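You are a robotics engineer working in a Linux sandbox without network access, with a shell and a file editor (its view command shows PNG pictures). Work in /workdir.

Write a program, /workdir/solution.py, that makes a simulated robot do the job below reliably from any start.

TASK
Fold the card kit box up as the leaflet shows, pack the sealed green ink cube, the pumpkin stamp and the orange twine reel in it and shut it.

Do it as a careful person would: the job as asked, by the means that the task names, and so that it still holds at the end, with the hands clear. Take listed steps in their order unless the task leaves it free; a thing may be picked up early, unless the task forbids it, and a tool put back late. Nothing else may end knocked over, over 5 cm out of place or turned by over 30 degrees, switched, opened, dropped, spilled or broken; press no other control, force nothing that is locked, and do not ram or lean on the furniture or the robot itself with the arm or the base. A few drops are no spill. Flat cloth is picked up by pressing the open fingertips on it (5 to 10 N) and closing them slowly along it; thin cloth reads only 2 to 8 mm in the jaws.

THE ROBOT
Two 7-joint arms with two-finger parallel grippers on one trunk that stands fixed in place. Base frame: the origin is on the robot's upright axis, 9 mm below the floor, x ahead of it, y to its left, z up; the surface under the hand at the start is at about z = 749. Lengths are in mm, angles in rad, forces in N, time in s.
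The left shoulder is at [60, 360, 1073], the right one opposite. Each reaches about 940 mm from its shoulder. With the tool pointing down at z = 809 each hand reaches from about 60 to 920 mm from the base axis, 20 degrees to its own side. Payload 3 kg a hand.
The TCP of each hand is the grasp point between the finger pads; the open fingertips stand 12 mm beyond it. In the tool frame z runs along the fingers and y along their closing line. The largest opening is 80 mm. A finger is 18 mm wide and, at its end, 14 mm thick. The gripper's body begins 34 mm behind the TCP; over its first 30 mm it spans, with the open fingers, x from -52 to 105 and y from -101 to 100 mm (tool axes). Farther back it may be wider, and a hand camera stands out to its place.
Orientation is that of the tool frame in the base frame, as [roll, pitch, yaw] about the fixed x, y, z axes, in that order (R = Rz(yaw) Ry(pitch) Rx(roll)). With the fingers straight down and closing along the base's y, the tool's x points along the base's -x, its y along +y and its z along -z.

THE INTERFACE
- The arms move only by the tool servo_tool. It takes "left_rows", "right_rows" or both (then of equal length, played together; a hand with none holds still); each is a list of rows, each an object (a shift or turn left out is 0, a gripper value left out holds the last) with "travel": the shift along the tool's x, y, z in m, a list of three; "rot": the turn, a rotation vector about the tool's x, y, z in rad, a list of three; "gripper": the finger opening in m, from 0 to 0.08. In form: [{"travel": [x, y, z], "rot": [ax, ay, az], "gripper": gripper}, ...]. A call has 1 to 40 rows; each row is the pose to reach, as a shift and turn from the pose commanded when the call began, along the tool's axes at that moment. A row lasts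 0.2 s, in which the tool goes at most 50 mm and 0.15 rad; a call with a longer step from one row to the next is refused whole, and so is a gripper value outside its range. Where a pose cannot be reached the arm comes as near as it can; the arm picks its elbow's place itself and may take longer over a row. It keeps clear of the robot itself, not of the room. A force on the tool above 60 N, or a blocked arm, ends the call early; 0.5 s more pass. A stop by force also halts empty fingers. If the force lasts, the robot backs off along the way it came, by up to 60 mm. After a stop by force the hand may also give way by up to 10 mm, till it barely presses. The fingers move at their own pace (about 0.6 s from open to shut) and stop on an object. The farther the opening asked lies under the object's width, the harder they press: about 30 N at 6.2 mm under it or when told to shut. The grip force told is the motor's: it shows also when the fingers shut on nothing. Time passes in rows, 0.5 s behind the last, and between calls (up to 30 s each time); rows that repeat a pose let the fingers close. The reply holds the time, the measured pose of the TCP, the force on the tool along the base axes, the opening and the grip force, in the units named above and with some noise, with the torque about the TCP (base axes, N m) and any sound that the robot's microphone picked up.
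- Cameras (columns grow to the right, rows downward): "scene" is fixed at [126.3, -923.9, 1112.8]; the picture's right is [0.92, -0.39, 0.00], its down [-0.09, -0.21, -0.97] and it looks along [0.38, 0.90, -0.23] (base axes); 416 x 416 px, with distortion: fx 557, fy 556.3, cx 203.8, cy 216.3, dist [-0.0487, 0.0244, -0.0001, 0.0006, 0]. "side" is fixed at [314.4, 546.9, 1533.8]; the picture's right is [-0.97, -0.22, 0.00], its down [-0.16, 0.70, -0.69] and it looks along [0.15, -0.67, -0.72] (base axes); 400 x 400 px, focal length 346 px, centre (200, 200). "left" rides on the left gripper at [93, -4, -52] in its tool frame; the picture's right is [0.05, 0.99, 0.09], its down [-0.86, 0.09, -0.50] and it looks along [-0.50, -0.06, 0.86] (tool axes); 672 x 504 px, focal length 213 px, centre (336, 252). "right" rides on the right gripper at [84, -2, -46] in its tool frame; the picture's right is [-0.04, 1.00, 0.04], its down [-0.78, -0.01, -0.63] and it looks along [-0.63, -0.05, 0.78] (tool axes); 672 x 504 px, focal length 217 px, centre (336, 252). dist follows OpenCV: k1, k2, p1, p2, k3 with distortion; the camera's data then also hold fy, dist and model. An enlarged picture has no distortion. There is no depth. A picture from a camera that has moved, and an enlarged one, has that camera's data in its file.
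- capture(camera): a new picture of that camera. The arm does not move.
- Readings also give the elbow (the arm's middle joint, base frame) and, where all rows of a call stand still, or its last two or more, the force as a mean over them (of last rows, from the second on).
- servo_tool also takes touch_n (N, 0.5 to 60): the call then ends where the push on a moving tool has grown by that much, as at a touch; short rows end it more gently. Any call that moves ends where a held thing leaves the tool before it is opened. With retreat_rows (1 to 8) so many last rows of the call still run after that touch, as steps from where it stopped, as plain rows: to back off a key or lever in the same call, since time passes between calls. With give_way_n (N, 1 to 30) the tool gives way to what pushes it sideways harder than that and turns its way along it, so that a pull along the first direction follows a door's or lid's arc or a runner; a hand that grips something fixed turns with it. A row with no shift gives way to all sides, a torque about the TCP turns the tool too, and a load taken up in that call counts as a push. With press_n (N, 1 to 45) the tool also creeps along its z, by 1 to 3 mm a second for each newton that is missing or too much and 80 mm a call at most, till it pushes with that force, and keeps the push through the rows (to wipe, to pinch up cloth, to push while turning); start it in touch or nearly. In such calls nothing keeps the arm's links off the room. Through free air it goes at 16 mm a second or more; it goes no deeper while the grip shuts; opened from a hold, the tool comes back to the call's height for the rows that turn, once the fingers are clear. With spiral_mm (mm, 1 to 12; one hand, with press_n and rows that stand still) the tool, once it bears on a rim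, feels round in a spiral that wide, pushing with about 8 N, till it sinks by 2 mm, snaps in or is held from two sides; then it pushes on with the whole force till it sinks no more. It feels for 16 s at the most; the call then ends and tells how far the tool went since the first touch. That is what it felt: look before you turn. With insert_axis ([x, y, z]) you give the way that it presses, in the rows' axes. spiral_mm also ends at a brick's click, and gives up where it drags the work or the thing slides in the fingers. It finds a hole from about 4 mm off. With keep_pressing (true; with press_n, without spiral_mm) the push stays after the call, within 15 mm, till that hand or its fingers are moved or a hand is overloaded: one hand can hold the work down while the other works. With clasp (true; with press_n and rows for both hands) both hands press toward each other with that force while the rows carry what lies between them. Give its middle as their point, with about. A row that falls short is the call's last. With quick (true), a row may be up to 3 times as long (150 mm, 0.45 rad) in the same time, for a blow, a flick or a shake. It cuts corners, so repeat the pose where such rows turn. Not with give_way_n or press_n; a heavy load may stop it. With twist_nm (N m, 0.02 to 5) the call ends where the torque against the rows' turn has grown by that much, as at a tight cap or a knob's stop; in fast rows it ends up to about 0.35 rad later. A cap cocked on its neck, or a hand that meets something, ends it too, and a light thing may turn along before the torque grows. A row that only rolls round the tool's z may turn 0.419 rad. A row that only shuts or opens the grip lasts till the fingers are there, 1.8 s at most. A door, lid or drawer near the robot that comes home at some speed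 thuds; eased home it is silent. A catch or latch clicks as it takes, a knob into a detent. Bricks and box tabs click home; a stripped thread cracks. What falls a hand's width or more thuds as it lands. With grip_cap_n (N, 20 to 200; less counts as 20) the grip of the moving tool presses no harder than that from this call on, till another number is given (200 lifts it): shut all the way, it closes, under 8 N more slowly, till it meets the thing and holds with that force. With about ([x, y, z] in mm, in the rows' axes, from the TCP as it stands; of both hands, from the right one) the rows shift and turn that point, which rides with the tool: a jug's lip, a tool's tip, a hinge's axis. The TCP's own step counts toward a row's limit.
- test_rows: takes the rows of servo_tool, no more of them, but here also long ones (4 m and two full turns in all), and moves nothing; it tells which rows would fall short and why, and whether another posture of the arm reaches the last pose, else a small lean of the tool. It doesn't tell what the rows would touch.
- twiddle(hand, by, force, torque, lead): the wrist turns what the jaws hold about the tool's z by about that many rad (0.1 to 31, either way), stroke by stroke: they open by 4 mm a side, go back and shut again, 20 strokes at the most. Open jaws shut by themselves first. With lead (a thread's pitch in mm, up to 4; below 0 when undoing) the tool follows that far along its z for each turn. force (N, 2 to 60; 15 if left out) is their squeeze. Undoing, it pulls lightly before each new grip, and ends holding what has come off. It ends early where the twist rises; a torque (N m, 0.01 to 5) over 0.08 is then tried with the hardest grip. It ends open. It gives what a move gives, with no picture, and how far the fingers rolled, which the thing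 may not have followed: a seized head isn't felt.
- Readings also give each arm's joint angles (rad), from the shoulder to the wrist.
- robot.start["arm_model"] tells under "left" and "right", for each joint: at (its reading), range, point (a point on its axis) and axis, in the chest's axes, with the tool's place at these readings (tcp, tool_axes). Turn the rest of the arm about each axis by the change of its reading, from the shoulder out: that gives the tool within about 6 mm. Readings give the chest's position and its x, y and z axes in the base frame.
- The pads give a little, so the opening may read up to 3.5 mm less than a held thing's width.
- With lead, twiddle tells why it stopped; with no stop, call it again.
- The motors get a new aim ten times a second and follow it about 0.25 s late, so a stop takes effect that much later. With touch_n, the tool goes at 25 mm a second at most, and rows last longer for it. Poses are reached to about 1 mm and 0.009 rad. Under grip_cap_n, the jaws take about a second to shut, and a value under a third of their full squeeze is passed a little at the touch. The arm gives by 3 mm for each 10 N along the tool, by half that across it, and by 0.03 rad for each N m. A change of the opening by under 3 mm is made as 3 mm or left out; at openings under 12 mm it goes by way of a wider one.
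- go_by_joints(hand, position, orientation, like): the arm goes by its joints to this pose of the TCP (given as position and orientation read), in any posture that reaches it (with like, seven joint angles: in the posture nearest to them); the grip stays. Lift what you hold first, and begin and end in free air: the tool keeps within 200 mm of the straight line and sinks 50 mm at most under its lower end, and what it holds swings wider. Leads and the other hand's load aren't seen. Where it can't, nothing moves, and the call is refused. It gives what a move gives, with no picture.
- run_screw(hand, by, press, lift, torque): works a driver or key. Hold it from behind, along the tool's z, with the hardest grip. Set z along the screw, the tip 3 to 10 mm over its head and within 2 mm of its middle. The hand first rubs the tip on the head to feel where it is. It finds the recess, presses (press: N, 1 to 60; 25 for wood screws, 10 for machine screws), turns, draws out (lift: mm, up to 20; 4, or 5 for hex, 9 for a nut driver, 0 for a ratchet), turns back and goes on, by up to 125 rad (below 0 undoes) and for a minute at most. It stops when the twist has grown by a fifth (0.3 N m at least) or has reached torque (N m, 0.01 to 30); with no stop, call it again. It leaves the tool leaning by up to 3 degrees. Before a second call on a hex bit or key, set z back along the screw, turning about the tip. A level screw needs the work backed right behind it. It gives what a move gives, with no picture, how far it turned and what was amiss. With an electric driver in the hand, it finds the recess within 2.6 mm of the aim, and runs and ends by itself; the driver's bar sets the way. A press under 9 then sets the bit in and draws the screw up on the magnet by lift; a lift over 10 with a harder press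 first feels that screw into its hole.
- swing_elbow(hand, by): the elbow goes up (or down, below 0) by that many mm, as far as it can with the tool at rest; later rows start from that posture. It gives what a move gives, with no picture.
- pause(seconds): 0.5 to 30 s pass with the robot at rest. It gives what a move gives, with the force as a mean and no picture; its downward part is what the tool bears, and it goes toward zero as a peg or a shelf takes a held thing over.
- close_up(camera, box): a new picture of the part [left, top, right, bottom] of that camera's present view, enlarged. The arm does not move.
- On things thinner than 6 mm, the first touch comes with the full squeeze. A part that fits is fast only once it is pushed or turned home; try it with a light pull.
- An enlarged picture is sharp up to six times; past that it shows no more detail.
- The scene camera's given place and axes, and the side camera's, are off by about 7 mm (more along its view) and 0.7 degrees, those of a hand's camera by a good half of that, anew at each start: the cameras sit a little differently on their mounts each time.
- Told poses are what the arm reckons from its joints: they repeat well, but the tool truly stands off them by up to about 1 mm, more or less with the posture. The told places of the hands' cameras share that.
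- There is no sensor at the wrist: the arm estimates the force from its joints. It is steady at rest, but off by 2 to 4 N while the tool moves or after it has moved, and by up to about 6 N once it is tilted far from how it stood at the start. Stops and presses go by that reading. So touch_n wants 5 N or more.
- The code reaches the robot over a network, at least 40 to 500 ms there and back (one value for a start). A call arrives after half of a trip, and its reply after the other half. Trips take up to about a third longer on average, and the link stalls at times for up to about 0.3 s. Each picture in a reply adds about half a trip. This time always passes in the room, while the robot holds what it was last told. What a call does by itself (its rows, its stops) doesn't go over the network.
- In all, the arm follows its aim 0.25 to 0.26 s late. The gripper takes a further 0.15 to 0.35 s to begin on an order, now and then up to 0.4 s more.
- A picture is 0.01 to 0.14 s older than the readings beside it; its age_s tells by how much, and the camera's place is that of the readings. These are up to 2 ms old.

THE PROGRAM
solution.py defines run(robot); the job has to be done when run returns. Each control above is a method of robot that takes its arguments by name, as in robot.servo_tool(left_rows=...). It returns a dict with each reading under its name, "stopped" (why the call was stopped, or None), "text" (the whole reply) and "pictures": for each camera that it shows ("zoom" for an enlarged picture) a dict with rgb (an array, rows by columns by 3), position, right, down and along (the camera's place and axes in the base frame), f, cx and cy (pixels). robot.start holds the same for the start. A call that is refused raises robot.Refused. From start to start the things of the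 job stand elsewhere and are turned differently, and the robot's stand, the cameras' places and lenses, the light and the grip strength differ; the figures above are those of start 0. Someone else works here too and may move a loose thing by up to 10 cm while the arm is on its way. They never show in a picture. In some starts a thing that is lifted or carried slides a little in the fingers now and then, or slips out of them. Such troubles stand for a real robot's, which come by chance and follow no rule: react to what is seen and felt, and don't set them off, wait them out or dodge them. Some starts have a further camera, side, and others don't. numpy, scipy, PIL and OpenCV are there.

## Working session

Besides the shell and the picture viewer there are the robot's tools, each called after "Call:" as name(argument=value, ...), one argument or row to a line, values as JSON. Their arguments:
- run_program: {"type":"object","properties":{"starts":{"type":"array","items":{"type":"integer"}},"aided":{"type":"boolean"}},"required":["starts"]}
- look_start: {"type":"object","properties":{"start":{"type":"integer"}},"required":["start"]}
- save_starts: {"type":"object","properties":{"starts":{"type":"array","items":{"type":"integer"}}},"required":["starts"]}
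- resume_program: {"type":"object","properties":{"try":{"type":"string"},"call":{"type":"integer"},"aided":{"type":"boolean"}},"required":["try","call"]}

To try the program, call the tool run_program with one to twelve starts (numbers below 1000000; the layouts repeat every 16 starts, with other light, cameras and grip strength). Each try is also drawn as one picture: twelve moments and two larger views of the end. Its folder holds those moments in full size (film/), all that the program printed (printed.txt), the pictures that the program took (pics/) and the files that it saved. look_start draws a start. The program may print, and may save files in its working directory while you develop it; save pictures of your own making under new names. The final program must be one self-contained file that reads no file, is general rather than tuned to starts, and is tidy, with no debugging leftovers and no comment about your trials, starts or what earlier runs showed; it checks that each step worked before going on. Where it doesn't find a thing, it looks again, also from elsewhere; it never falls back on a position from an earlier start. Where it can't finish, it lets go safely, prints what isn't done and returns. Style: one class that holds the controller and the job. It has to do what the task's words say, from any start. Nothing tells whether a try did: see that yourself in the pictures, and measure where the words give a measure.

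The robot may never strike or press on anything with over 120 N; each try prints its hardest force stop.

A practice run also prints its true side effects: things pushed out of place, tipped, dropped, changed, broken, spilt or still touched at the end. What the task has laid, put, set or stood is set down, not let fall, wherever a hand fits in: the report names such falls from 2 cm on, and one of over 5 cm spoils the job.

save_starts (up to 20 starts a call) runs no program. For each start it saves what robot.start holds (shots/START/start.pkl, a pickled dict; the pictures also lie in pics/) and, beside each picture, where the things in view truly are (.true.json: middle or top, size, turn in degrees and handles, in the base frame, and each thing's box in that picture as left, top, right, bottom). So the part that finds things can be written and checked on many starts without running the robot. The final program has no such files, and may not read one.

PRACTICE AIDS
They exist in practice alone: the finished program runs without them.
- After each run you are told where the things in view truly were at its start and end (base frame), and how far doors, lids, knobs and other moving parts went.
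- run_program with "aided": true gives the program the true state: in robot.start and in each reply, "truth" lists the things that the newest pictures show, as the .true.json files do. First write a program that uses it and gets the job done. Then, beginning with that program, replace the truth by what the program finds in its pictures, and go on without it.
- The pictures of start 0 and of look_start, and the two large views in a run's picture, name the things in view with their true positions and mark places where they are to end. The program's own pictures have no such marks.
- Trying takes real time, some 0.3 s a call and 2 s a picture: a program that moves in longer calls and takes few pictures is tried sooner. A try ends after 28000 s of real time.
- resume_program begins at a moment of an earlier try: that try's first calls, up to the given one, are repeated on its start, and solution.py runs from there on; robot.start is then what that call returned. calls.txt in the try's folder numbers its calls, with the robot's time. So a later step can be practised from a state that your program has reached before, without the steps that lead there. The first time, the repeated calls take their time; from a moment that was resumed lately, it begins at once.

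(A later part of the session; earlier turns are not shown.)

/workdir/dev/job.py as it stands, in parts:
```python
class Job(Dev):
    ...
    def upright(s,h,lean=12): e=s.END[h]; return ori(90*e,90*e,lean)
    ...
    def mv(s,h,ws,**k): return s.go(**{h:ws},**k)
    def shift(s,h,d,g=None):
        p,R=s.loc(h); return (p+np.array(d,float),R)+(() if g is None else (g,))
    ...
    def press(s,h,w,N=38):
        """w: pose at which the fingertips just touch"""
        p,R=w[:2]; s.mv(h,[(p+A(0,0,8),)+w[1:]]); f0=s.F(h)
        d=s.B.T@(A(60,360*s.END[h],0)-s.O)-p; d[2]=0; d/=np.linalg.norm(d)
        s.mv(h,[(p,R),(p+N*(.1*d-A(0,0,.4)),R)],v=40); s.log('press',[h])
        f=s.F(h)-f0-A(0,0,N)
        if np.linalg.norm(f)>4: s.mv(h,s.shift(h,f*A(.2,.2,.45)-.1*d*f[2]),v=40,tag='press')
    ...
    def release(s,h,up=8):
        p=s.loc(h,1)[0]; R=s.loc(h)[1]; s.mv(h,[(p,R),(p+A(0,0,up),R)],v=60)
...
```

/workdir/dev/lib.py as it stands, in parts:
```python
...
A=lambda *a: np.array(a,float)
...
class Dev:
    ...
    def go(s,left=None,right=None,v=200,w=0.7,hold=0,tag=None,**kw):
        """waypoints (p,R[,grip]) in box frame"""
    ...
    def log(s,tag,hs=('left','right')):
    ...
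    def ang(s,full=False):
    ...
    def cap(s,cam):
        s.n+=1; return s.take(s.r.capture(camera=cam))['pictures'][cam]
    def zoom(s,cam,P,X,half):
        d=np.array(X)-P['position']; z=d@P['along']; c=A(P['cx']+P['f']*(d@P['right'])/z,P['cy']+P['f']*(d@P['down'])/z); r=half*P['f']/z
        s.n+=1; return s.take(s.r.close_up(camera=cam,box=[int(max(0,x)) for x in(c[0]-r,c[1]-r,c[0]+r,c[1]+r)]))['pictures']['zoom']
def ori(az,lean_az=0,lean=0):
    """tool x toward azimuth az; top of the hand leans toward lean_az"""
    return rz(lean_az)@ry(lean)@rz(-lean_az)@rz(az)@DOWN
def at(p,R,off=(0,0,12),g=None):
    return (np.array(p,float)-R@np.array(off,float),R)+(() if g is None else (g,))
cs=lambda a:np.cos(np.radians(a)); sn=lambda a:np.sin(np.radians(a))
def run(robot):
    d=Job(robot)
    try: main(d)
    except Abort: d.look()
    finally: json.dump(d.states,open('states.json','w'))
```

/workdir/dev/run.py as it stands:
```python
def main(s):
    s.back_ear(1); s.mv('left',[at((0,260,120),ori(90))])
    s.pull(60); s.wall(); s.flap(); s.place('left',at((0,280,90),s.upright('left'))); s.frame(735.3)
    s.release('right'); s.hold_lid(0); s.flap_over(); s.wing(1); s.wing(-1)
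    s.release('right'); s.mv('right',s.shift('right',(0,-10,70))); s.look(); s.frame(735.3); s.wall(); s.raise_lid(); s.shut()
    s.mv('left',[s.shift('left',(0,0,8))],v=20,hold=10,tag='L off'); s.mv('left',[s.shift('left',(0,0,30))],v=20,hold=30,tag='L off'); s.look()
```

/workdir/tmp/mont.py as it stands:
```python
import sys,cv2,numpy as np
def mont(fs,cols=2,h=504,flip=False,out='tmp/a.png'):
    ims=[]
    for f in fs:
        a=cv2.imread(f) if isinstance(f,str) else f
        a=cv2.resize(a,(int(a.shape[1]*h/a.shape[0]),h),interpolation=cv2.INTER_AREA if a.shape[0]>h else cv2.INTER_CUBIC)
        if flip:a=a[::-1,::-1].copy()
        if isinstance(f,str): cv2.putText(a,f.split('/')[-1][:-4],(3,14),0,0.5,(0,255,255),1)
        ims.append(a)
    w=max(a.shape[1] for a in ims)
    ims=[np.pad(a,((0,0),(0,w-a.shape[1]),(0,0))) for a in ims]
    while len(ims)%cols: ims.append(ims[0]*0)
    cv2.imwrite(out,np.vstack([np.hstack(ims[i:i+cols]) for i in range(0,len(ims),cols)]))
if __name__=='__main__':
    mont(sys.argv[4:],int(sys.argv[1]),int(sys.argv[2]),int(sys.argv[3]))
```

```bash
cd /workdir && cat dev/job.py && cat dev/run.py && cat dev/mk && cat tmp/p
```

```text
class Job(Dev):
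    END={'left':1,'right':-1}
    def upright(s,h,lean=12): e=s.END[h]; return ori(90*e,90*e,lean)
    def F(s,h): return s.B.T@np.array(s.st[h+'_wrist_force'])
    def mv(s,h,ws,**k): return s.go(**{h:ws},**k)
    def shift(s,h,d,g=None):
        p,R=s.loc(h); return (p+np.array(d,float),R)+(() if g is None else (g,))
    def posture(s,h):
        if not -1.5<s.st[h+'_joint angles'][4]<-.6: s.place(h,s.loc(h),tag='posture')
    def hold(s,h,v=40,N=28):
        R=s.upright(h); e=s.END[h]
        s.mv(h,[at((0,e*(v+15),75),R,g=70),at((0,e*v,12),R)],v=200); f0=s.F(h)[2]
        s.mv(h,[at((0,e*v,-4),R)],v=40)
        f=s.F(h)[2]-f0
        if abs(f-N)>4: s.mv(h,s.shift(h,(0,0,np.clip((f-N)*.35,-4,4))),v=40)
        s.log('hold',[h])
    def unhold(s,h):
        e=s.END[h]; s.mv(h,[s.shift(h,(0,0,20)),at((0,e*55,75),s.upright(h)),at((0,e*90,90),s.upright(h))],v=200)
    def side(s,h,k):
        e=s.END[h]; v=45
        if k<0: P=lambda u,z,g=0: at((k*(u+14),v*e,z),ori(90*e),g=0)
        else: P=lambda u,z,g=70: at((u,v*e,z-.3),ori(90*e,0,4.5),(0,g/2*e,12),g)
        arc=lambda r,dz,aa:[P(76.5+r*cs(a),dz+r*sn(a)) for a in aa]
        s.mv(h,[P(124,60),P(124,8)],v=240)
        s.mv(h,[P(123,-.5),P(111.5,-.5)],v=30,tag='pre')
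        s.mv(h,arc(35,0,(10,20,32)),v=16,hold=1,tag='p1')
        s.mv(h,[P(122,14),P(123,.5)],v=100,tag='rest')
        s.mv(h,[P(114,.5)]+arc(37,-3,(20,32,45,60))+[P(80,29,50),P(63,27,50)],v=40,hold=8,tag='p2')
        s.mv(h,[P(100,32,50),P(102,70,50)],v=200,tag='rel')
    def ear(s,h,k):
        e=s.END[h]; R=s.upright(h,10)
        P=lambda u,v,z,t=0: at((k*u,e*v,z),ry(-t)@R,g=0)
        t=12*(k>0)
        s.mv(h,[P(122,92,75,t)],v=240); s.posture(h)
        s.mv(h,[P(122,92,22,t)],v=240)
        s.mv(h,[P(95,100,22,t/2),P(70,97,25),P(52,80,30),P(49,63.5,30)],v=80,hold=8,tag='ear')
        s.mv(h,[P(40,100,35),P(40,105,75)],v=200,tag='rel')
    def drag(s,du,dv):
        R=ori(180)
        s.place('right',at((-140,50,60),R))
        s.go(right=at((-140,50,8),R,g=80),v=200)
        s.go(right=at((-140,50,1),R),v=30)
        s.go(right=at((-127+du,50,1),R),v=60,tag='pushed')
        s.go(right=[at((-135+du,50,1),R),at((-135+du,50,100),R)],v=200)
    def sides(s):
        s.hold('left'); s.side('right',-1)
        s.unhold('left'); s.hold('right'); s.side('left',1)
    def ears(s):
        s.ear('left',1); s.ear('left',-1); s.posture('left')
        s.unhold('right'); s.hold('left')
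        s.ear('right',1); s.ear('right',-1)
    def look(s):
        s.cap('left');s.cap('right'); s.log('look',[])
    def free(s,up=None):
        s.look(); s.frame(735.3)
        for h in('left','right'):
            if s.loc(h)[0][2]<40 and up is None: s.mv(h,s.shift(h,(0,0,45)))
            s.sync(h); s.place(h,s.loc(h))
        s.frame(735.3)
    def hold2(s,h,u,v,g,lean,N=28):
        R=s.upright(h,lean); e=s.END[h]; P=lambda z,dv=0: at((u,e*(v+dv),z),R,(8.75,0,12),g)
        s.mv(h,[P(70,10),P(12)],v=200); f0=s.F(h)[2]
        s.mv(h,[P(-7)],v=40)
        f=s.F(h)[2]-f0
        if abs(f-N)>4: s.mv(h,s.shift(h,(0,0,np.clip((f-N)*.35,-4,4))),v=40)
        s.log('hold',[h])
    def hold_far(s,v=26,lean=20):
        h='left'; R=ry(-6)@s.upright(h,lean)
        def P(u,z):
            p=at((0,v,z),R,(8.75,-54,12))[0]; p[0]=u-(R@A(0,40,-5))[0]; return p,R,80
        s.mv(h,[P(108,65),P(108,14)],v=200)
        s.mv(h,[P(77,12)],v=80,tag='side')
        s.mv(h,[P(76.5,-8)],v=40,tag='hold side')
    def crease_front(s,u=-25):
        h='right'
        P=lambda d,z,lean=5,g=60: at((u,d-66.5,z),ori(180,270,lean),(0,-g/2,12),g)
        s.place(h,P(-96,90))
        s.mv(h,[P(-96,8)],v=200)
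        s.mv(h,[P(-96,-1)],v=30); p,R=s.loc(h,1); z=(p+R@A(0,-30,12))[2]+.5; print(z)
        s.mv(h,[P(-96,z),P(-90,z),P(-84.5,z+.3)],v=30,tag='pre')
        s.mv(h,[P(-84.5,8)],v=16,hold=1,tag='p1')
        s.mv(h,[P(-93,6),P(-93,z),P(-85,z)],v=30,tag='pre2')
        s.mv(h,[P(-83,13),P(-77,25),P(-69,30,10)],v=30,tag='p2')
        s.mv(h,[P(-60,31,16),P(-54,30,20)],v=40,tag='p3')
        if s.T['card kit box wall top']['now']<25: raise Abort()
        s.mv(h,[P(-54,30,20,g) for g in(50,40,30,20,10)],v=40,tag='narrow')
        K=lambda a,l,g=0: at((u,-66.5-41*cs(a),1.5+41*sn(a)),ori(180,270,l),(0,0,12+30),g)
        s.mv(h,[K(2,20)],hold=3,grip_cap_n=20,tag='pinch')
        s.mv(h,[K(15,20),K(30,20)],v=40,tag='k30')
        s.mv(h,[K(45,20),K(60,17)],v=40,tag='k60')
        s.mv(h,[K(75,12),K(90,5)],v=40,tag='k90')
        s.mv(h,[K(100,3)],v=40,hold=5,tag='k100')
        s.mv(h,[K(85,10,40)]*3,v=60); s.mv(h,s.shift(h,(0,-30,35)),tag='rel')
    def roll(s,first=True):
        h='right'
        def P(u,d,z,az=0,tilt=24,lean=16):
            R=rz(az)@ry(-tilt)@s.upright(h,lean)
            p=at((0,d-66.5,z),R,(0,-40,12))[0]; p[0]=u-(R@A(0,40,12))[0]; return p,R,80
        if first:
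          s.mv(h,[P(-114,-75,100),P(-114,-70,60)],v=150,tag='span')
          s.mv(h,[P(-114,-34,58,-10),P(-114,-13,58,-17)],v=60,tag='up')
          s.mv(h,[P(-79,-11,58,-17),P(-78.5,0,60,-12)],v=50,tag='side in')
        for w in((-78.5,14,61,-4,24,14),(-78,30,55,0,20,10),(-78,40,46,0,14,7),(-78,42,36,0,8,4)): s.mv(h,[P(*w)],v=40,tag='roll')
    def lock(s):
        h='right'; u=2
        s.mv('left',[s.shift('left',(0,0,18)),s.shift('left',(10,10,60)),s.shift('left',(0,130,100))],v=150,tag='away')
        Q=lambda d,z,az,tilt,g=80: at((u,d-66.5,z),rz(az)@ry(-tilt)@ori(270),(0,-g/2,12),g)
        s.mv(h,[Q(42,36,0,-10)],tag='over')
        s.mv(h,[Q(38,35,45,-11),Q(32,33,90,-9)],tag='swung')
        s.mv(h,[Q(30,25,90,0),Q(26,21,90,0,60),Q(22,20,90,0,40)],v=60,tag='down'); s.look()
        s.mv(h,[Q(3.5+g/2,17,90,0,g) for g in(30,22)],v=30,hold=2,tag='close')
        s.mv(h,[Q(3.5+g/2,17,90,0,g) for g in(14,)],v=30,hold=2,tag='close')
        s.mv(h,[Q(3.5+g/2,17,90,0,g) for g in(7,)],v=30,hold=2,tag='close')
    def pull(s,dv):
        h='right'; R=ori(270)
        s.mv(h,[s.shift(h,(0,0,30)),at((0,-38,62),R,g=80),at((0,-38,15),R)]); s.mv(h,[at((0,-48-dv,15),R)],v=80,tag='pulled')
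        s.mv(h,[at((0,-38-dv,15),R),at((0,-38-dv,70),R)]); s.look(); s.frame(735.3)
    def press(s,h,w,N=38):
        """w: pose at which the fingertips just touch"""
        p,R=w[:2]; s.mv(h,[(p+A(0,0,8),)+w[1:]]); f0=s.F(h)
        d=s.B.T@(A(60,360*s.END[h],0)-s.O)-p; d[2]=0; d/=np.linalg.norm(d)
        s.mv(h,[(p,R),(p+N*(.1*d-A(0,0,.4)),R)],v=40); s.log('press',[h])
        f=s.F(h)-f0-A(0,0,N)
        if np.linalg.norm(f)>4: s.mv(h,s.shift(h,f*A(.2,.2,.45)-.1*d*f[2]),v=40,tag='press')
    def pry(s,h,P,L,N=16):
        """P(w,z): pose with the pad's corner w from the hinge"""
        out=P(L+1,0)[0]-P(L,0)[0]
        s.mv(h,[P(L+7,60),P(L+7,8)],v=240); s.mv(h,[P(L+7,-1.5)],v=30)
        z=s.loc(h,1)[0][2]-P(L+7,0)[0][2]+.2
        s.mv(h,[P(L+7,z),P(L+4,z)],v=30,tag='hover %.1f'%z); f0=s.F(h); w=L-5
        for _ in range(3):
            s.mv(h,[P(w,z)],v=30,tag='pre'); f=(s.F(h)-f0)@out
            if f>N-2: break
            w-=min(5,(N-f)*.5)
        r=L-7; c=w-r
        arc=lambda r,dz,aa:[P(c+r*cs(a),dz+r*sn(a)) for a in aa]
        s.mv(h,arc(r,0,(12,24,36,45)),v=20,hold=1,tag='p1')
        s.mv(h,[P(c+L+2,18),P(c+L+4,2.5)],v=100,tag='rest')
        return c
    def wing(s,k,v=204):
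        h='left'
        P=lambda w,z,g=74: at((k*(73.5+w),v,z),ry(4.5*k)@ori(90,90,np.clip(max((z-20)*.5,(18-w)*.8),0,15)),(0,g/2*k,12),g)
        c=s.pry(h,P,31.5)
        arc=lambda r,dz,aa:[P(c+r*cs(a),dz+r*sn(a)) for a in aa]
        s.mv(h,arc(28,-3,(15,30,45,60))+[P(c+3,21),P(c-2,21)],v=40,hold=2,tag='p2')
        s.mv(h,[P(28,28),P(28,70)],v=200,tag='rel')
    def wall(s,N=36,dv=0,over=True):
        h='right'; R=s.upright(h,18); P=lambda z: at((0,dv-68,z),R,(-3,0,12),70)
        if over: s.mv(h,[P(75)])
        s.press(h,P(44.5+.32*dv),N)
    def flap(s):
        h='left'
        P=lambda w,z,g=74,l=None: at((0,230.5+w,z),ori(180,90,l if l is not None else 4.5 if w>39 else min(4.5,5.3-.82*z)),(0,g/2,12),g)
        s.place(h,P(42,90))
        c=s.pry(h,P,34)
        arc=lambda r,dz,aa,g=74,l=None:[P(c+r*cs(a),dz+r*sn(a),g,l) for a in aa]
        s.mv(h,arc(30,-3,(15,30,45,60))+[P(c+2,22)],v=40,tag='p2')
        K=lambda a,g=0: at((0,c+66+164.5*cs(a),1.5+164.5*sn(a)+19),ori(180),g=g)
        s.mv(h,[P(c+2,22,g,l) for g,l in((60,-11),(45,-8),(30,-5),(20,-2),(10,0))],v=60,hold=1,tag='narrow')
        s.mv(h,[K(0)],hold=3,grip_cap_n=20,tag='pinch')
        for aa in((10,20,30),(40,50,60),(70,80,90,97)): s.mv(h,[K(a) for a in aa],v=100,tag='raise')
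        s.look()
        s.mv(h,[K(a) for a in range(90,-1,-10)],v=100,tag='lower')
        s.mv(h,[K(0,40)],hold=3,tag='open')
        s.mv(h,[P(28,70,50),P(80,110,50)],v=200,tag='rel')
    def hold_lid(s,u):
        h='right'; R=s.upright(h,18); P=lambda z: at((u,130,z),R,(8.75,0,12),60)
        if s.loc(h)[0][1]<100: s.mv(h,[s.shift(h,(0,0,45)),P(75)])
        else: s.mv(h,[s.shift(h,(0,0,25))])
        s.press(h,P(3),40)
    def flap_over(s):
        h='left'
        P=lambda w,z,l=10: at((0,230.5+w,z),ori(90,90,l),(-8.75,0,12),50)
        arc=lambda r,dz,aa:[P(r*cs(a),dz+r*sn(a)) for a in aa]
        s.mv(h,[P(40,70),P(40,12)],v=240)
        s.mv(h,[P(22,14),P(3,21)]+arc(21,1,(105,125,145,160,175)),v=40,hold=5,tag='over')
        s.mv(h,[P(-10,22),P(23,35),P(30,70)],v=200,tag='rel')
    def on_lid(s,al,ga,d,l):
        t=al+ga; n=1.5+max(0,17.5*sn(t+l-180))
        return at((0,66+41*cs(al)+d*cs(t)+n*sn(t),1.5+41*sn(al)+d*sn(t)-n*cs(t)),ori(90,90,l),(-8.75,0,12),70)
    def raise_lid(s):
        h='left'; C=s.on_lid
        P=lambda a,r,l: at((0,66+r*cs(a),1.5+r*sn(a)),ori(90,90,l),(-8.75,0,12),70)
        s.mv(h,[at((0,250,70),ori(90,90,15),(-8.75,0,12),70),P(2,180,15)])
        s.mv(h,[P(2,166,15),P(8,162,20),P(20,160,28)],v=60,tag='raise')
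        for w in((22,18,105,40),(40,30,80,42),(60,35,55,40),(80,35,40,35),(97,30,35,30)): s.mv(h,[C(*w)],v=100,tag='raise')
        s.mv(h,[C(97,30,35,30)],hold=4)
        s.mv(h,[C(60,25,45,40),C(30,20,70,42)],tag='rel'); s.look()
    def release(s,h,up=8):
        p=s.loc(h,1)[0]; R=s.loc(h)[1]; s.mv(h,[(p,R),(p+A(0,0,up),R)],v=60)
    def back_ear(s,k):
        h='left'; R=s.upright(h,10)
        P=lambda a,z=24: at((k*(75-44*sn(a)),63.5+44*cs(a)+9*sn(a),z),R,g=0)
        s.mv(h,[at((70*k,115,90),R,g=0),at((70*k,115,24),R)])
        s.mv(h,[P(a) for a in(70,90,110,130,145)],v=60,hold=5,tag='ear')
        s.mv(h,[P(110),P(80),at((30*k,95,80),R)],tag='rel')
    def shut(s):
        def X(u,e,d,n,dv): return A(u,66+dv-d*cs(e)+n*sn(e),42.5+d*sn(e)+n*cs(e))
        L=lambda u,e,dv=0,d=92,l=None: at(X(u,e,d,-12,dv),rx(-(e if l is None else l))@ry(14)@ori(90),(0,28,12),56)
        R=lambda u,e,dv=0,up=0: at(X(-u,e,95,-14,dv)+A(0,0,up),ori(180,180,14),(-8.75,47,12),80)
        C=lambda al,ga,d,l: (s.on_lid(al,ga,d,l)[0]+A(76,0,0),ori(90,90,l),56)
        P=lambda l,z=44.5: at((0,-68,z),s.upright('right',l),(-2,0,12),70)
        s.release('right'); s.press('right',P(26),20)
        s.mv('left',[C(40,15,85,50),C(65,22,85,45),C(80,35,85,45)],v=100,tag='shut')
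        s.mv('left',[L(102,44,4)],v=60,tag='shut')
        s.release('right'); s.mv('right',[s.shift('right',(-20,-40,10)),at((-110,-110,75),ori(225)),R(110,44,-10),R(100,44,4)],tag='R round'); s.look()
        s.go(left=[L(84,44,4)],right=[R(84,44,4)],v=30,tag='clamp')
        s.go(left=[L(68,44,4)],right=[R(69,44,4)],v=20,tag='clamp')
        for e,dv in((34,6),(24,9),(17,12),(12,12)): s.go(left=[L(68,e,dv)],right=[R(69,e,dv)],v=25,tag='down')
        s.go(left=[L(80,12,12)],right=[R(95,12,12)],v=25,tag='open'); s.mv('right',R(130,12,-30,40))
        s.mv('left',[L(84,12,12),L(84,-3,10)],v=20,tag='home'); s.look()
def main(s):
    s.back_ear(1); s.mv('left',[at((0,260,120),ori(90))])
    s.pull(60); s.wall(); s.flap(); s.place('left',at((0,280,90),s.upright('left'))); s.frame(735.3)
    s.release('right'); s.hold_lid(0); s.flap_over(); s.wing(1); s.wing(-1)
    s.release('right'); s.mv('right',s.shift('right',(0,-10,70))); s.look(); s.frame(735.3); s.wall(); s.raise_lid(); s.shut()
    s.mv('left',[s.shift('left',(0,0,8))],v=20,hold=10,tag='L off'); s.mv('left',[s.shift('left',(0,0,30))],v=20,hold=30,tag='L off'); s.look()
cd /workdir
python3 - "$@" <<'F' > solution.py
import sys,json,glob
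if len(sys.argv)>1:
    f=glob.glob('runs/%03d_*/**/states.json'%int(sys.argv[1]),recursive=True)[0]
    z=json.load(open(f))[sys.argv[2]]; z['n']=int(sys.argv[-1]); print('RESUME=',repr(z))
else: print('RESUME=None')
F
cat dev/lib.py dev/job.py dev/run.py >> solution.py; python3 -m py_compile solution.py
python3 tmp/dry.py 2>&1 | tail -14
#!/bin/sh
# compact print: tmp/p RUN [grep]
grep -E "${2:-.}" /workdir/runs/$(printf %03d $1)_*/printed.txt | sed -E 's/ w-?[0-9.]+//g; s/ e\[[^]]*\]//g; s/ [A-Za-z]+=[-0-9]+\?//g; s/([0-9])\.[0-9]?/\1/g'
```

```bash
cd /workdir && tmp/p 56 | tail -22; echo; tmp/p 57 | tail -30; echo; tmp/p 58 | tail -22; ls runs/057*/ runs/057*/pics
```

```text
258 press: r[ 0 -69 56] F[-0 -0 14] g70 | Rs=88 Ls=88 Lbe=90 fw=89 wt=80 iw=98 bw=45 lid=18 Rw=85 Lw=93 fl=93 box[531, 140, 737],2,0
259 press: r[ 0 -70 56] F[1 0 22] g70 | box[531, 140, 738],2,1
260 shut: l[-0 31 79] F[-1 4 2 ] g69 | Rbe=90 fw=89 bw=91 lid=60 Rw=86 fl=93 box[531, 140, 739],2,2
261 funnel: r[-0 -65 56] F[-1 -3 22 ] g70 | fw=90 wt=81 iw=98 bw=91 lid=59 Lw=93 box[531, 140, 737],2,0
262 shut: l[-0 28 76] F[-0 3 3] g69 | fw=90 bw=91 lid=63 Rw=86 fl=94
263 shut: l[-0 27 73] F[-1 6 5] g69 | Rbe=91 Lbe=91 fw=90 lid=68 Rw=86 fl=101
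264 shut: l[-0 24 65] F[0 3 3 ] g69 | Lbe=91 fw=89 lid=80 Rw=87 fl=107
266 R off: r[ 0 -89 67] F[-0 -0 -1 ] g69 | Rbe=90 Lbe=90 fw=89 iw=98 bw=90 lid=80 fl=96 box[532, 140, 737],2,0
267 shut: l[0 21 58] F[-0 2 8] g69 | Ls=89 Rbe=90 Lbe=90 bw=91 lid=90 Rw=87 fl=92 box[532, 139, 737],2,0
269 look: | Rs=89 Ls=89 Rbe=90 lid=91 Rw=87
270 L off: l[0 21 64] F[0 1 0] g69 | Rbe=89 bw=88 lid=84 Rw=87 fl=92 box[532, 136, 737],2,0
271 L off: l[-0 21 69] F[-0 -1 0] g69 | Rbe=89 bw=87 lid=78 Rw=87 box[532, 135, 737],3,0
273 look: | 

270 back: l[0 34 58] F[0 -0 0] g69 | Rs=89 Ls=89 Rbe=89 fw=89 wt=81 iw=98 bw=88 lid=93 Rw=87 Lw=93 fl=92 box[531, 150, 737],2,0
272 press: r[-0 -49 58] F[0 1 24] g69 | wt=91 iw=88 bw=88
273 press: r[-0 -49 58] F[1 0 33] g69 | wt=92 iw=87 lid=93
274 held: r[-0 -49 58] F[1 0 32] g69 | Rs=90 Ls=90 fw=89 wt=95 iw=86 Rw=87
275 L off: l[0 44 99 ] F[0 -0 -2 ] g69 | Rbe=89 bw=87 lid=92
277 up3: r[-0 -49 61] F[-0 -1 -1] g69 | fw=89 wt=94 iw=85 bw=87 lid=90
278 up13: r[-0 -49 71] F[-1 -2 -2] g69 | Rbe=89 bw=86 lid=86
280 look: | 

222 raise: l[0 72 84] F[-0 3 -0] g69 | Rfe=90 Lfe=90 Rbe=90 Lbe=90 fw=90 bw=91 lid=12 fl=93
223 raise: l[0 56 77] F[2 7 1] g69 | Rfe=91 Lfe=91 Rbe=93 Lbe=93 fw=90 bw=91 lid=39 fl=92 box[531, 143, 739],2,2
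225 rel: l[-0 162 77] F[1 -0 -0] g69 | Rfe=90 Lfe=90 fw=90 wt=81 iw=98 bw=45 lid=18 fl=92 box[530, 143, 737],2,0
227 look: | Lfe=90 fw=90 box[531, 143, 737],2,0
230 press: r[ 0 -75 53] F[1 0 13] g69 | Rfe=90 Lfe=90 fw=89 bw=45 box[531, 143, 738],2,1
231 press: r[ 0 -75 53] F[0 1 18 ] g69 | box[531, 143, 737],2,0
232 shut: l[76 53 121] F[1 1 -0] g55 | Rbe=89 fw=89 lid=26 box[531, 143, 738],2,1
233 shut: l[78 9 110] F[0 1 -0] g55 | Rfe=91 Lfe=91 Rbe=90 fw=90 lid=42 box[531, 143, 741],2,3
235 R round: r[-111 -55 108] F[-1 -1 -0] g80 | Rfe=90 Lfe=90 Rbe=90 bw=91 lid=35 box[529, 128, 737],-2,0
237 look: | lid=34
238 clamp: l[60 8 111] F[-0 -1 0 ] g55 r[-95 -55 108] F[-1 0 -0] g80 | Rbe=88 Lbe=90 bw=57 lid=20 Lw=42 fl=92 box[519, 40, 737],-13,0
239 clamp: l[43 8 111] F[0 2 -0] g55 r[-79 -55 108] F[-2 -1 0] g80 | Rbe=87 bw=56 lid=21 Lw=39 box[511, 36, 737],-18,0
240 down: l[43 -0 100 ] F[-0 1 0] g55 r[-80 -61 95] F[-1 1 5] g80 | Rbe=87 bw=39 lid=51 Lw=40 box[502, 31, 742],-24,3
241 down: l[43 -6 86] F[0 0 2] g55 r[-80 -64 79] F[-2 0 4] g80 | bw=35 lid=78 Lw=44 box[496, 32, 764],-29,22
242 down: l[43 -8 76] F[-0 0 1] g55 r[-80 -62 69] F[-3 -0 7] g80 | Rbe=87 bw=20 lid=91 Lw=44 box[491, 30, 763],-31,21
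243 down: l[44 -10 71] F[0 0 7] g55 r[-80 -62 67] F[-3 -3 19] g80 rot3 | bw=20 lid=93 Lw=36 box[492, 29, 760],-31,20
244 open: l[55 -10 68] F[-0 -0 1 ] g55 r[-106 -64 59] F[-1 -0 3] g80 | fw=89 bw=12 lid=101 Lw=36 box[481, 28, 766],-35,17
246 home: l[59 -15 44] F[0 0 2 ] g55 | bw=40 lid=59 Lw=37 box[477, 16, 743],-35,4
248 look: | lid=59 box[476, 16, 743],-35,4
249 L off: l[59 -15 52] F[0 0 -0] g55 | Lbe=90 lid=58 box[476, 15, 743],-34,4
250 L off: l[59 -16 82] F[1 1 -2 ] g55 | Ls=88 bw=40 lid=57 Rw=44 box[475, 14, 743],-34,4
252 look: | 
runs/057_start1/:
calls.txt
film
film.png
pics
printed.txt
solution.py
states.json

runs/057_start1/pics:
335_right.json
335_right.png
346_left.json
346_left.png
347_right.json
347_right.png
```

```bash
cd /workdir
python3 - <<'E'
import re
s=open('/workdir/dev/job.py').read()
i=s.index('    def shut(s):')
s=s[:i]+'''    def palm(s,u,v,z,l=0):
        """left palm on the lid's corner at (v,z); knee of the finger at u"""
        y=-25-12*np.tan(np.radians(l))-(u-73)/cs(l)
        return at((73,v,z),ori(90,0,l),(0,y,-34),0)
    def snap(s,tag=''):
        P=s.cap('scene'); s.zoom('scene',P,s.O+A(0,0,70),150); s.log('snap'+tag,[]); print(s.ang(True))
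    def shut(s):
        L=s.palm
        R=lambda u,v,z: at((-u,v,z),ori(180,180,4),(-8.75,0,-22),0)
        P=lambda l,z=44.5: at((0,-68,z),s.upright('right',l),(-2,0,12),70)
        s.release('right'); s.press('right',P(26),25)
        s.mv('left',[s.shift('left',(0,30,10)),L(92,200,130)],tag='behind')
        s.mv('left',[L(92,60,130)],v=100,tag='push')
        s.mv('left',[L(92,10,130)],v=60,tag='push')
        s.mv('left',[L(92,-8,130)],v=40,tag='push'); s.snap()
        s.release('right'); s.log('R off'); s.mv('right',[s.shift('right',(-20,-40,10)),at((-110,-110,85),ori(225)),R(115,-20,121),R(102,4,121)],tag='R round'); s.snap()
        s.go(left=[L(84,-8,130,12)],right=[R(85,4,121)],v=30,tag='clamp')
        s.go(left=[L(75,-8,130,22)],right=[R(75,4,121)],v=20,tag='clamp')
        s.go(left=[L(72,-8,130,22)],right=[R(72,4,121)],v=20,tag='clamp'); s.snap()
        for v,z in((-19,114),(-28,97)): s.go(left=[L(72,v,z,22)],right=[R(72,v+12,z-9)],v=25,tag='down')
        s.snap()
        s.go(left=[L(85,-28,97,0)],right=[R(100,-16,88)],v=30,tag='open'); s.mv('right',R(130,-60,140))
        for v,z in((-35,82),(-40,68),(-43,52)): s.mv('left',[L(85,v,z)],v=20,tag='home')
        s.snap()
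'''
open('/workdir/dev/job.py','w').write(s)
open('/workdir/dev/run.py','w').write('''def main(s):
    s.shut()
    s.mv('left',[s.shift('left',(0,0,8))],v=20,hold=10,tag='L off'); s.mv('left',[s.shift('left',(0,0,60))],v=40,hold=30,tag='L off'); s.snap()
''')
E
cat tmp/dry.py; sh dev/mk 58 227
```

```text
"""dry run of solution.py against a fake robot that follows commands exactly"""
import sys,pickle,runpy,os,io,contextlib,numpy as np
from scipy.spatial.transform import Rotation as Rot
sys.path.insert(0,'/workdir/tmp'); import hand
class Fake:
    class Refused(Exception): pass
    def __init__(s,res):
        s.start=pickle.load(open('/workdir/shots/1/start.pkl','rb')); s.st=dict(s.start); s.t=0
        if res:
            for h,(p,R) in res['cmd'].items(): s.st[h+'_position']=p; s.st[h+'_orientation']=list(Rot.from_matrix(R).as_euler('xyz'))
        import json,glob
        s.st['truth']=list(json.load(open('/workdir/runs/036_start1/states.json'))['75']['T'].values()) if not res else []
        s.start=dict(s.st)
    def rep(s): return dict(s.st,text='t: 0',stopped=None)
    def servo_tool(s,**k):
        W=[]
        for h in('left','right'):
            R=Rot.from_euler('xyz',s.st[h+'_orientation']); n=len(k.get('left_rows') or k['right_rows'])
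            W.append([(s.st[h+'_position']+R.apply(x['travel'])*1000,(R*Rot.from_rotvec(x['rot'])).as_matrix()) for x in k.get(h+'_rows',[dict(travel=[0,0,0],rot=[0,0,0])]*n)])
        g=[hand.gap(*a,*b) for a,b in zip(*W)]
        if min(g)<8:
            import traceback; print('CLOSE %.0f row %d/%d'%(min(g),np.argmin(g),n),[(f.name,f.lineno) for f in traceback.extract_stack() if 'solution' in f.filename and f.name not in('run','go','mv')],file=sys.stderr)
        for h in('left','right'):
            if h+'_rows' in k:
                r=k[h+'_rows']; R=Rot.from_euler('xyz',s.st[h+'_orientation']); n=len(r)
                s.st[h+'_position']=list(s.st[h+'_position']+R.apply(r[-1]['travel'])*1000); s.st[h+'_orientation']=list((R*Rot.from_rotvec(r[-1]['rot'])).as_euler('xyz'))
                P=np.array([[0,0,0]]+[x['travel'] for x in r]); Q=Rot.from_rotvec([[0,0,0]]+[x['rot'] for x in r])
                assert np.linalg.norm(np.diff(P,axis=0),axis=1).max()<=.05 and (Q[:-1].inv()*Q[1:]).magnitude().max()<=.15,'step too long'
                assert all(0<=x.get('gripper',0)<=.08 for x in r)
        s.t+=n*.2+.7; return s.rep()
    def go_by_joints(s,hand,position,orientation,like=None):
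        s.st[hand+'_position']=position; s.st[hand+'_orientation']=orientation; s.t+=2; return s.rep()
    def capture(s,camera): return s.rep()
    def close_up(s,camera,box): return dict(s.rep(),pictures={'zoom':s.st['pictures'][camera]})
os.chdir('/tmp'); g=runpy.run_path('/workdir/solution.py'); r=Fake(g['RESUME'])
with contextlib.redirect_stdout(io.StringIO()): g['run'](r)
print('dry ok, about %.0f s'%r.t)
dry ok, about 42 s
```

Call:
resume_program(
  try="058_start1",
  call=227,
  aided=true,
)

```text
start 1: the program ran to its end; ended at 430 s after 34 calls; force stops 0; side effects: none; picture: runs/059_start1/film.png
truly, at the start (base frame, mm): card kit box middle [438.0, 200.0, 737.0], turned 0.0 degrees; sealed green ink cube middle [403.0, -104.0, 750.0], turned -125.0 degrees; card kit box inside top [438.0, 202.0, 738.0], turned 0.0 degrees; pumpkin stamp middle [492.0, -105.0, 751.0], turned 155.0 degrees; orange twine reel middle [568.0, -84.0, 752.0], turned -177.0 degrees; card kit box right side middle [535.0, 199.0, 737.0], turned to 0.0 degrees (shut 90.0, open 0.0); card kit box right back ear middle [535.0, 286.0, 737.0], turned to 0.0 degrees (shut 90.0, open 0.0); card kit box right front ear middle [535.0, 111.0, 737.0], turned to -0.0 degrees (shut 90.0, open 0.0); kit box leaflet middle [839.0, 225.0, 868.0], turned -72.0 degrees; kit goods tray middle [489.0, -88.0, 741.0], turned -98.0 degrees; card kit box back wall middle [438.0, 287.0, 737.0], turned to -0.0 degrees (shut 90.0, open 0.0); card kit box front wall middle [438.0, 113.0, 737.0], turned to -0.0 degrees (shut 90.0, open 0.0); card kit box right lid wing middle [526.0, 371.0, 737.0], turned to 0.0 degrees (shut 90.0, open 0.0); card kit box wall top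 middle [438.0, 89.0, 737.0], turned to -0.0 degrees (shut 90.0, open 0.0); card kit box inner wall middle [437.0, 65.0, 737.0], turned to 0.0 degrees (shut 90.0, open 0.0); card kit box lid middle [439.0, 369.0, 737.0], turned to -0.0 degrees (shut 90.0, open 0.0)
truly, at the end (base frame, mm): card kit box middle [536.0, 133.0, 737.0], turned -5.0 degrees; sealed green ink cube middle [403.0, -104.0, 750.0], turned -125.0 degrees; card kit box inside top [537.0, 134.0, 738.0], turned -5.0 degrees; pumpkin stamp middle [492.0, -105.0, 751.0], turned 155.0 degrees; orange twine reel middle [568.0, -84.0, 752.0], turned -177.0 degrees; card kit box right lid wing middle [609.0, 127.0, 780.0], turned to 87.0 degrees (shut 90.0, open 0.0); card kit box right side middle [613.0, 126.0, 758.0], turned to 89.5 degrees (shut 90.0, open 0.0); card kit box right front ear middle [582.0, 65.0, 758.0], turned to 89.5 degrees (shut 90.0, open 0.0); card kit box lid middle [537.0, 140.0, 794.0], turned to 73.9 degrees (shut 90.0, open 0.0); card kit box left lid wing middle [464.0, 139.0, 780.0], turned to 86.9 degrees (shut 90.0, open 0.0); card kit box lid flap middle [532.0, 77.0, 795.0], turned to 91.8 degrees (shut 90.0, open 0.0); card kit box right back ear middle [595.0, 191.0, 757.0], turned to 89.9 degrees (shut 90.0, open 0.0); card kit box wall top middle [531.0, 69.0, 778.0], turned to 94.9 degrees (shut 90.0, open 0.0); card kit box left front ear middle [480.0, 74.0, 758.0], turned to 89.5 degrees (shut 90.0, open 0.0); card kit box left side middle [460.0, 139.0, 758.0], turned to 89.5 degrees (shut 90.0, open 0.0); card kit box inner wall middle [532.0, 73.0, 757.0], turned to 84.1 degrees (shut 90.0, open 0.0)
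truly, parts that move: card kit box right side turns from 90 (shut) to 0 (open) degrees: 0 at the start, 0 to 89.5 on the way, 89.5 at the end; card kit box right back ear turns from 90 (shut) to 0 (open) degrees: 0 at the start, 0 to 163 on the way, 89.9 at the end; card kit box right front ear turns from 90 (shut) to 0 (open) degrees: -0 at the start, -0 to 91 on the way, 89.5 at the end; card kit box back wall turns from 90 (shut) to 0 (open) degrees: -0 at the start, -0.2 to 90.9 on the way, 44.9 at the end; card kit box front wall turns from 90 (shut) to 0 (open) degrees: -0 at the start, -0 to 90.7 on the way, 89.2 at the end; card kit box right lid wing turns from 90 (shut) to 0 (open) degrees: 0 at the start, 0 to 99.7 on the way, 87 at the end; card kit box wall top turns from 90 (shut) to 0 (open) degrees: -0 at the start, -0 to 95 on the way, 94.9 at the end; card kit box inner wall turns from 90 (shut) to 0 (open) degrees: 0 at the start, 0 to 99.2 on the way, 84.1 at the end
 | Rbe=90 lid=43 fl=92 box[531, 138, 737],1,0
241 snap: | lid=43 box[531, 137, 737],1,0
| Rs=88 Ls=88 Rfe=90 Lfe=90 Rbe=90 Lbe=90 fw=89? wt=81 iw=98? bw=45? lid=43 Rw=44 Lw=43 fl=92
242 clamp: l[104.5 -8. 88.7] e[0.6 0. 0. ] F[1.8 1.1 0.6] g0.0 w-0.8 r[-93.4 4. 97.8] e[-1.2 -0. -0.6] F[-4.7 -0.4 0.6] g0.0 w-0.9 | Rbe=90 lid=41 Rw=57 Lw=73 box[528, 142, 742],-3,3
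243 clamp: l[92.6 -8. 86.3] e[2.6 -0. -0.2] F[10.2 -0.7 -0.7] g0.0 w-0.7 r[-84.9 4.8 98.9] e[-2.7 0.8 0.5] F[-10.9 -0.5 1.3] g0.0 w-0.9 | Rbe=90 lid=41 Rw=90 Lw=82 box[532, 144, 744],-4,4
244 clamp: l[91.8 -6.3 87.7] e[4.9 1.7 0. ] F[14.6 -0.5 -1.2] g0.0 w-0.7 r[-83.3 5.8 99.2] e[-4.2 1.8 0.8] F[-16.2 -1.2 2.1] g0.0 w-0.9 | Rbe=90 lid=41 Rw=98 Lw=82 box[533, 146, 744],-4,5
246 snap: | lid=41 Rw=99 Lw=82
| Rs=88 Ls=88 Rfe=90 Lfe=90 Rbe=90 Lbe=90 fw=89? wt=81 iw=98? bw=45? lid=41 Rw=99 Lw=82 fl=92
247 down: l[91.9 -17.2 73.8] e[4.9 1.8 2.1] F[11.4 3.8 3.4] g0.0 w-0.7 r[-83.2 -5.5 83.6] e[-4. 1.5 1.2] F[-13.6 -0.6 4. ] g0.0 w-0.9 | Ls=88 Rbe=90 lid=48 Rw=100 Lw=83 box[535, 136, 739],-4,2
248 down: l[92. -27.3 56.8] e[5.1 0.7 2.1] F[12.4 1.9 3. ] g0.0 w-0.7 r[-83.3 -15.1 65.8] e[-4.1 0.9 0.4] F[-14.7 -0.7 4.9] g0.0 w-0.9 | Rbe=90 lid=61 Rw=96 Lw=86 box[535, 139, 741],-6,3
250 snap: | Rw=96
| Rs=88 Ls=88 Rfe=90 Lfe=90 Rbe=90 Lbe=90 fw=89? wt=81 iw=98? bw=45? lid=61 Rw=96 Lw=86 fl=92
251 open: l[110.7 -28.2 62.9] e[0.7 -0.2 -0.1] F[0.1 0.5 0.5] g0.0 w-1.0 r[-106.4 -16.7 65. ] e[0.7 -0.7 -0.4] F[-0.2 -1.1 0.4] g0.0 w-0.9 | Rs=88 lid=62 Rw=86 Lw=86 box[535, 138, 737],-5,0
253 home: l[110.7 -34.8 48.3] e[0.7 0.2 0.3] F[0.5 0.2 2.3] g0.0 w-1.0 | Rbe=90 fw=89 lid=69 Rw=86 Lw=86 box[535, 137, 737],-5,0
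254 home: l[110.7 -39.7 38.2] e[0.7 0.3 4.2] F[-4.1 4.7 12.9] g0.0 w-1.0 rot2 | lid=73 Rw=86 Lw=86 fl=92 box[536, 136, 737],-5,0
255 home: l[112.3 -42.8 36.1] e[2.3 0.2 18.1] F[-8.7 13.5 46.4] g0.0 w-1.0 rot3 | Rs=89 fw=89 wt=91 iw=88 lid=74 Rw=87 Lw=86 fl=92 box[538, 135, 738],-5,1
257 snap: | Rs=89 Rbe=90 wt=94 iw=85 lid=74 Rw=87 Lw=87
| Rs=89 Ls=88? Rfe=90 Lfe=90 Rbe=90 Lbe=90? fw=89 wt=94 iw=85 bw=45? lid=74 Rw=87 Lw=87 fl=92
258 L off: l[112.1 -42.6 36.4] e[2.1 0.4 10.4] F[-1. 6.3 25.4] g0.0 w-1.0 rot2 | Rs=90 wt=95 iw=84 lid=74 Rw=87 Lw=87 fl=92 box[538, 134, 737],-5,0
259 L off: l[110.7 -43.1 85.3] e[0.7 -0.1 -0.7] F[1.5 -0.1 -0.2] g0.0 w-0.9 | Ls=90 Rbe=90 wt=95 iw=84 lid=74 box[536, 133, 737],-5,0
261 snap: | 
| Rs=90 Ls=90 Rfe=90 Lfe=90 Rbe=90 Lbe=90? fw=89? wt=95 iw=84 bw=45? lid=74 Rw=87 Lw=87 fl=92
```

```bash
cd /workdir && head -14 runs/059*/printed.txt | cut -c1-200; ls runs/059*/pics/*.png; python3 tmp/mont.py 3 420 0 runs/059*/pics/*zoom*.png
```

```text
230 press: r[ 0.3 -75. 53.8] e[2.2 1.7 9.4] F[0.6 0.8 17.9] g69.8 w-1.1 | Rs=88 Ls=88? Rfe=90 Lfe=90 Rbe=94? Lbe=94? fw=89 wt=81 iw=98 bw=45 lid=18 Rw=44 Lw=43 fl=92 box[531, 143, 737],2,0
231 press: r[ 0.3 -74.9 53.7] e[2.6 2. 12.1] F[1.6 0.2 23.8] g69.8 w-1.1 | 
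232 behind: l[117.6 199.2 96. ] e[0.6 -0.8 0. ] F[1.5 -2.7 -2.2] g29.6 w-0.9 | Lbe=90 lid=18 box[531, 143, 738],2,1
233 push: l[116.8 59.3 95.9] e[-0.2 -0.7 -0.1] F[0.2 0.7 0.7] g0.0 w-0.9 | Rbe=89 fw=89 lid=26 box[530, 143, 738],2,1
234 push: l[117. 10. 96.1] e[0. 0. 0.1] F[-0.9 1.8 -0.2] g0.0 w-0.9 | Rbe=90 lid=38 box[530, 143, 739],2,1
235 push: l[117.1 -7.9 96.1] e[0.1 0.1 0.1] F[0.3 0.3 -0.1] g0.0 w-0.9 | lid=44 box[530, 143, 738],2,1
237 snap: | 
| Rs=88 Ls=88 Rfe=90 Lfe=90 Rbe=90 Lbe=90? fw=89 wt=81 iw=98 bw=45? lid=44 Rw=44 Lw=43? fl=92
238 R off: l[117.5 -7.8 96. ] e[0.5 0.2 0. ] F[0.1 -0.3 0.4] g0.0 w-0.9 r[-0.1 -75.9 60.8] e[-0.3 -0.1 -0.5] F[-0.6 -1.1 -1. ] g69.8 w-1.1 | lid=44 box[531, 140, 737],2,0
239 R round: r[-109.7 4.1 97.9] e[-0.5 0.1 -0.5] F[-1.8 -1.6 0.6] g25.0 w-0.9 | Rbe=90 lid=43 fl=92 box[531, 138, 737],1,0
241 snap: | lid=43 box[531, 137, 737],1,0
| Rs=88 Ls=88 Rfe=90 Lfe=90 Rbe=90 Lbe=90 fw=89? wt=81 iw=98? bw=45? lid=43 Rw=44 Lw=43 fl=92
242 clamp: l[104.5 -8. 88.7] e[0.6 0. 0. ] F[1.8 1.1 0.6] g0.0 w-0.8 r[-93.4 4. 97.8] e[-1.2 -0. -0.6] F[-4.7 -0.4 0.6] g0.0 w-0.9 | Rbe=90 lid=41 Rw=57 Lw=73 box[528, 142, 742],-3,3
243 clamp: l[92.6 -8. 86.3] e[2.6 -0. -0.2] F[10.2 -0.7 -0.7] g0.0 w-0.7 r[-84.9 4.8 98.9] e[-2.7 0.8 0.5] F[-10.9 -0.5 1.3] g0.0 w-0.9 | Rbe=90 lid=41 Rw=90 Lw=82 box[532, 144, 744],-4,4
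runs/059_start1/pics/269_right.png
runs/059_start1/pics/279_scene.png
runs/059_start1/pics/280_zoom.png
runs/059_start1/pics/283_scene.png
runs/059_start1/pics/284_zoom.png
runs/059_start1/pics/288_scene.png
runs/059_start1/pics/289_zoom.png
runs/059_start1/pics/292_scene.png
runs/059_start1/pics/293_zoom.png
runs/059_start1/pics/299_scene.png
runs/059_start1/pics/300_zoom.png
runs/059_start1/pics/303_scene.png
runs/059_start1/pics/304_zoom.png
```

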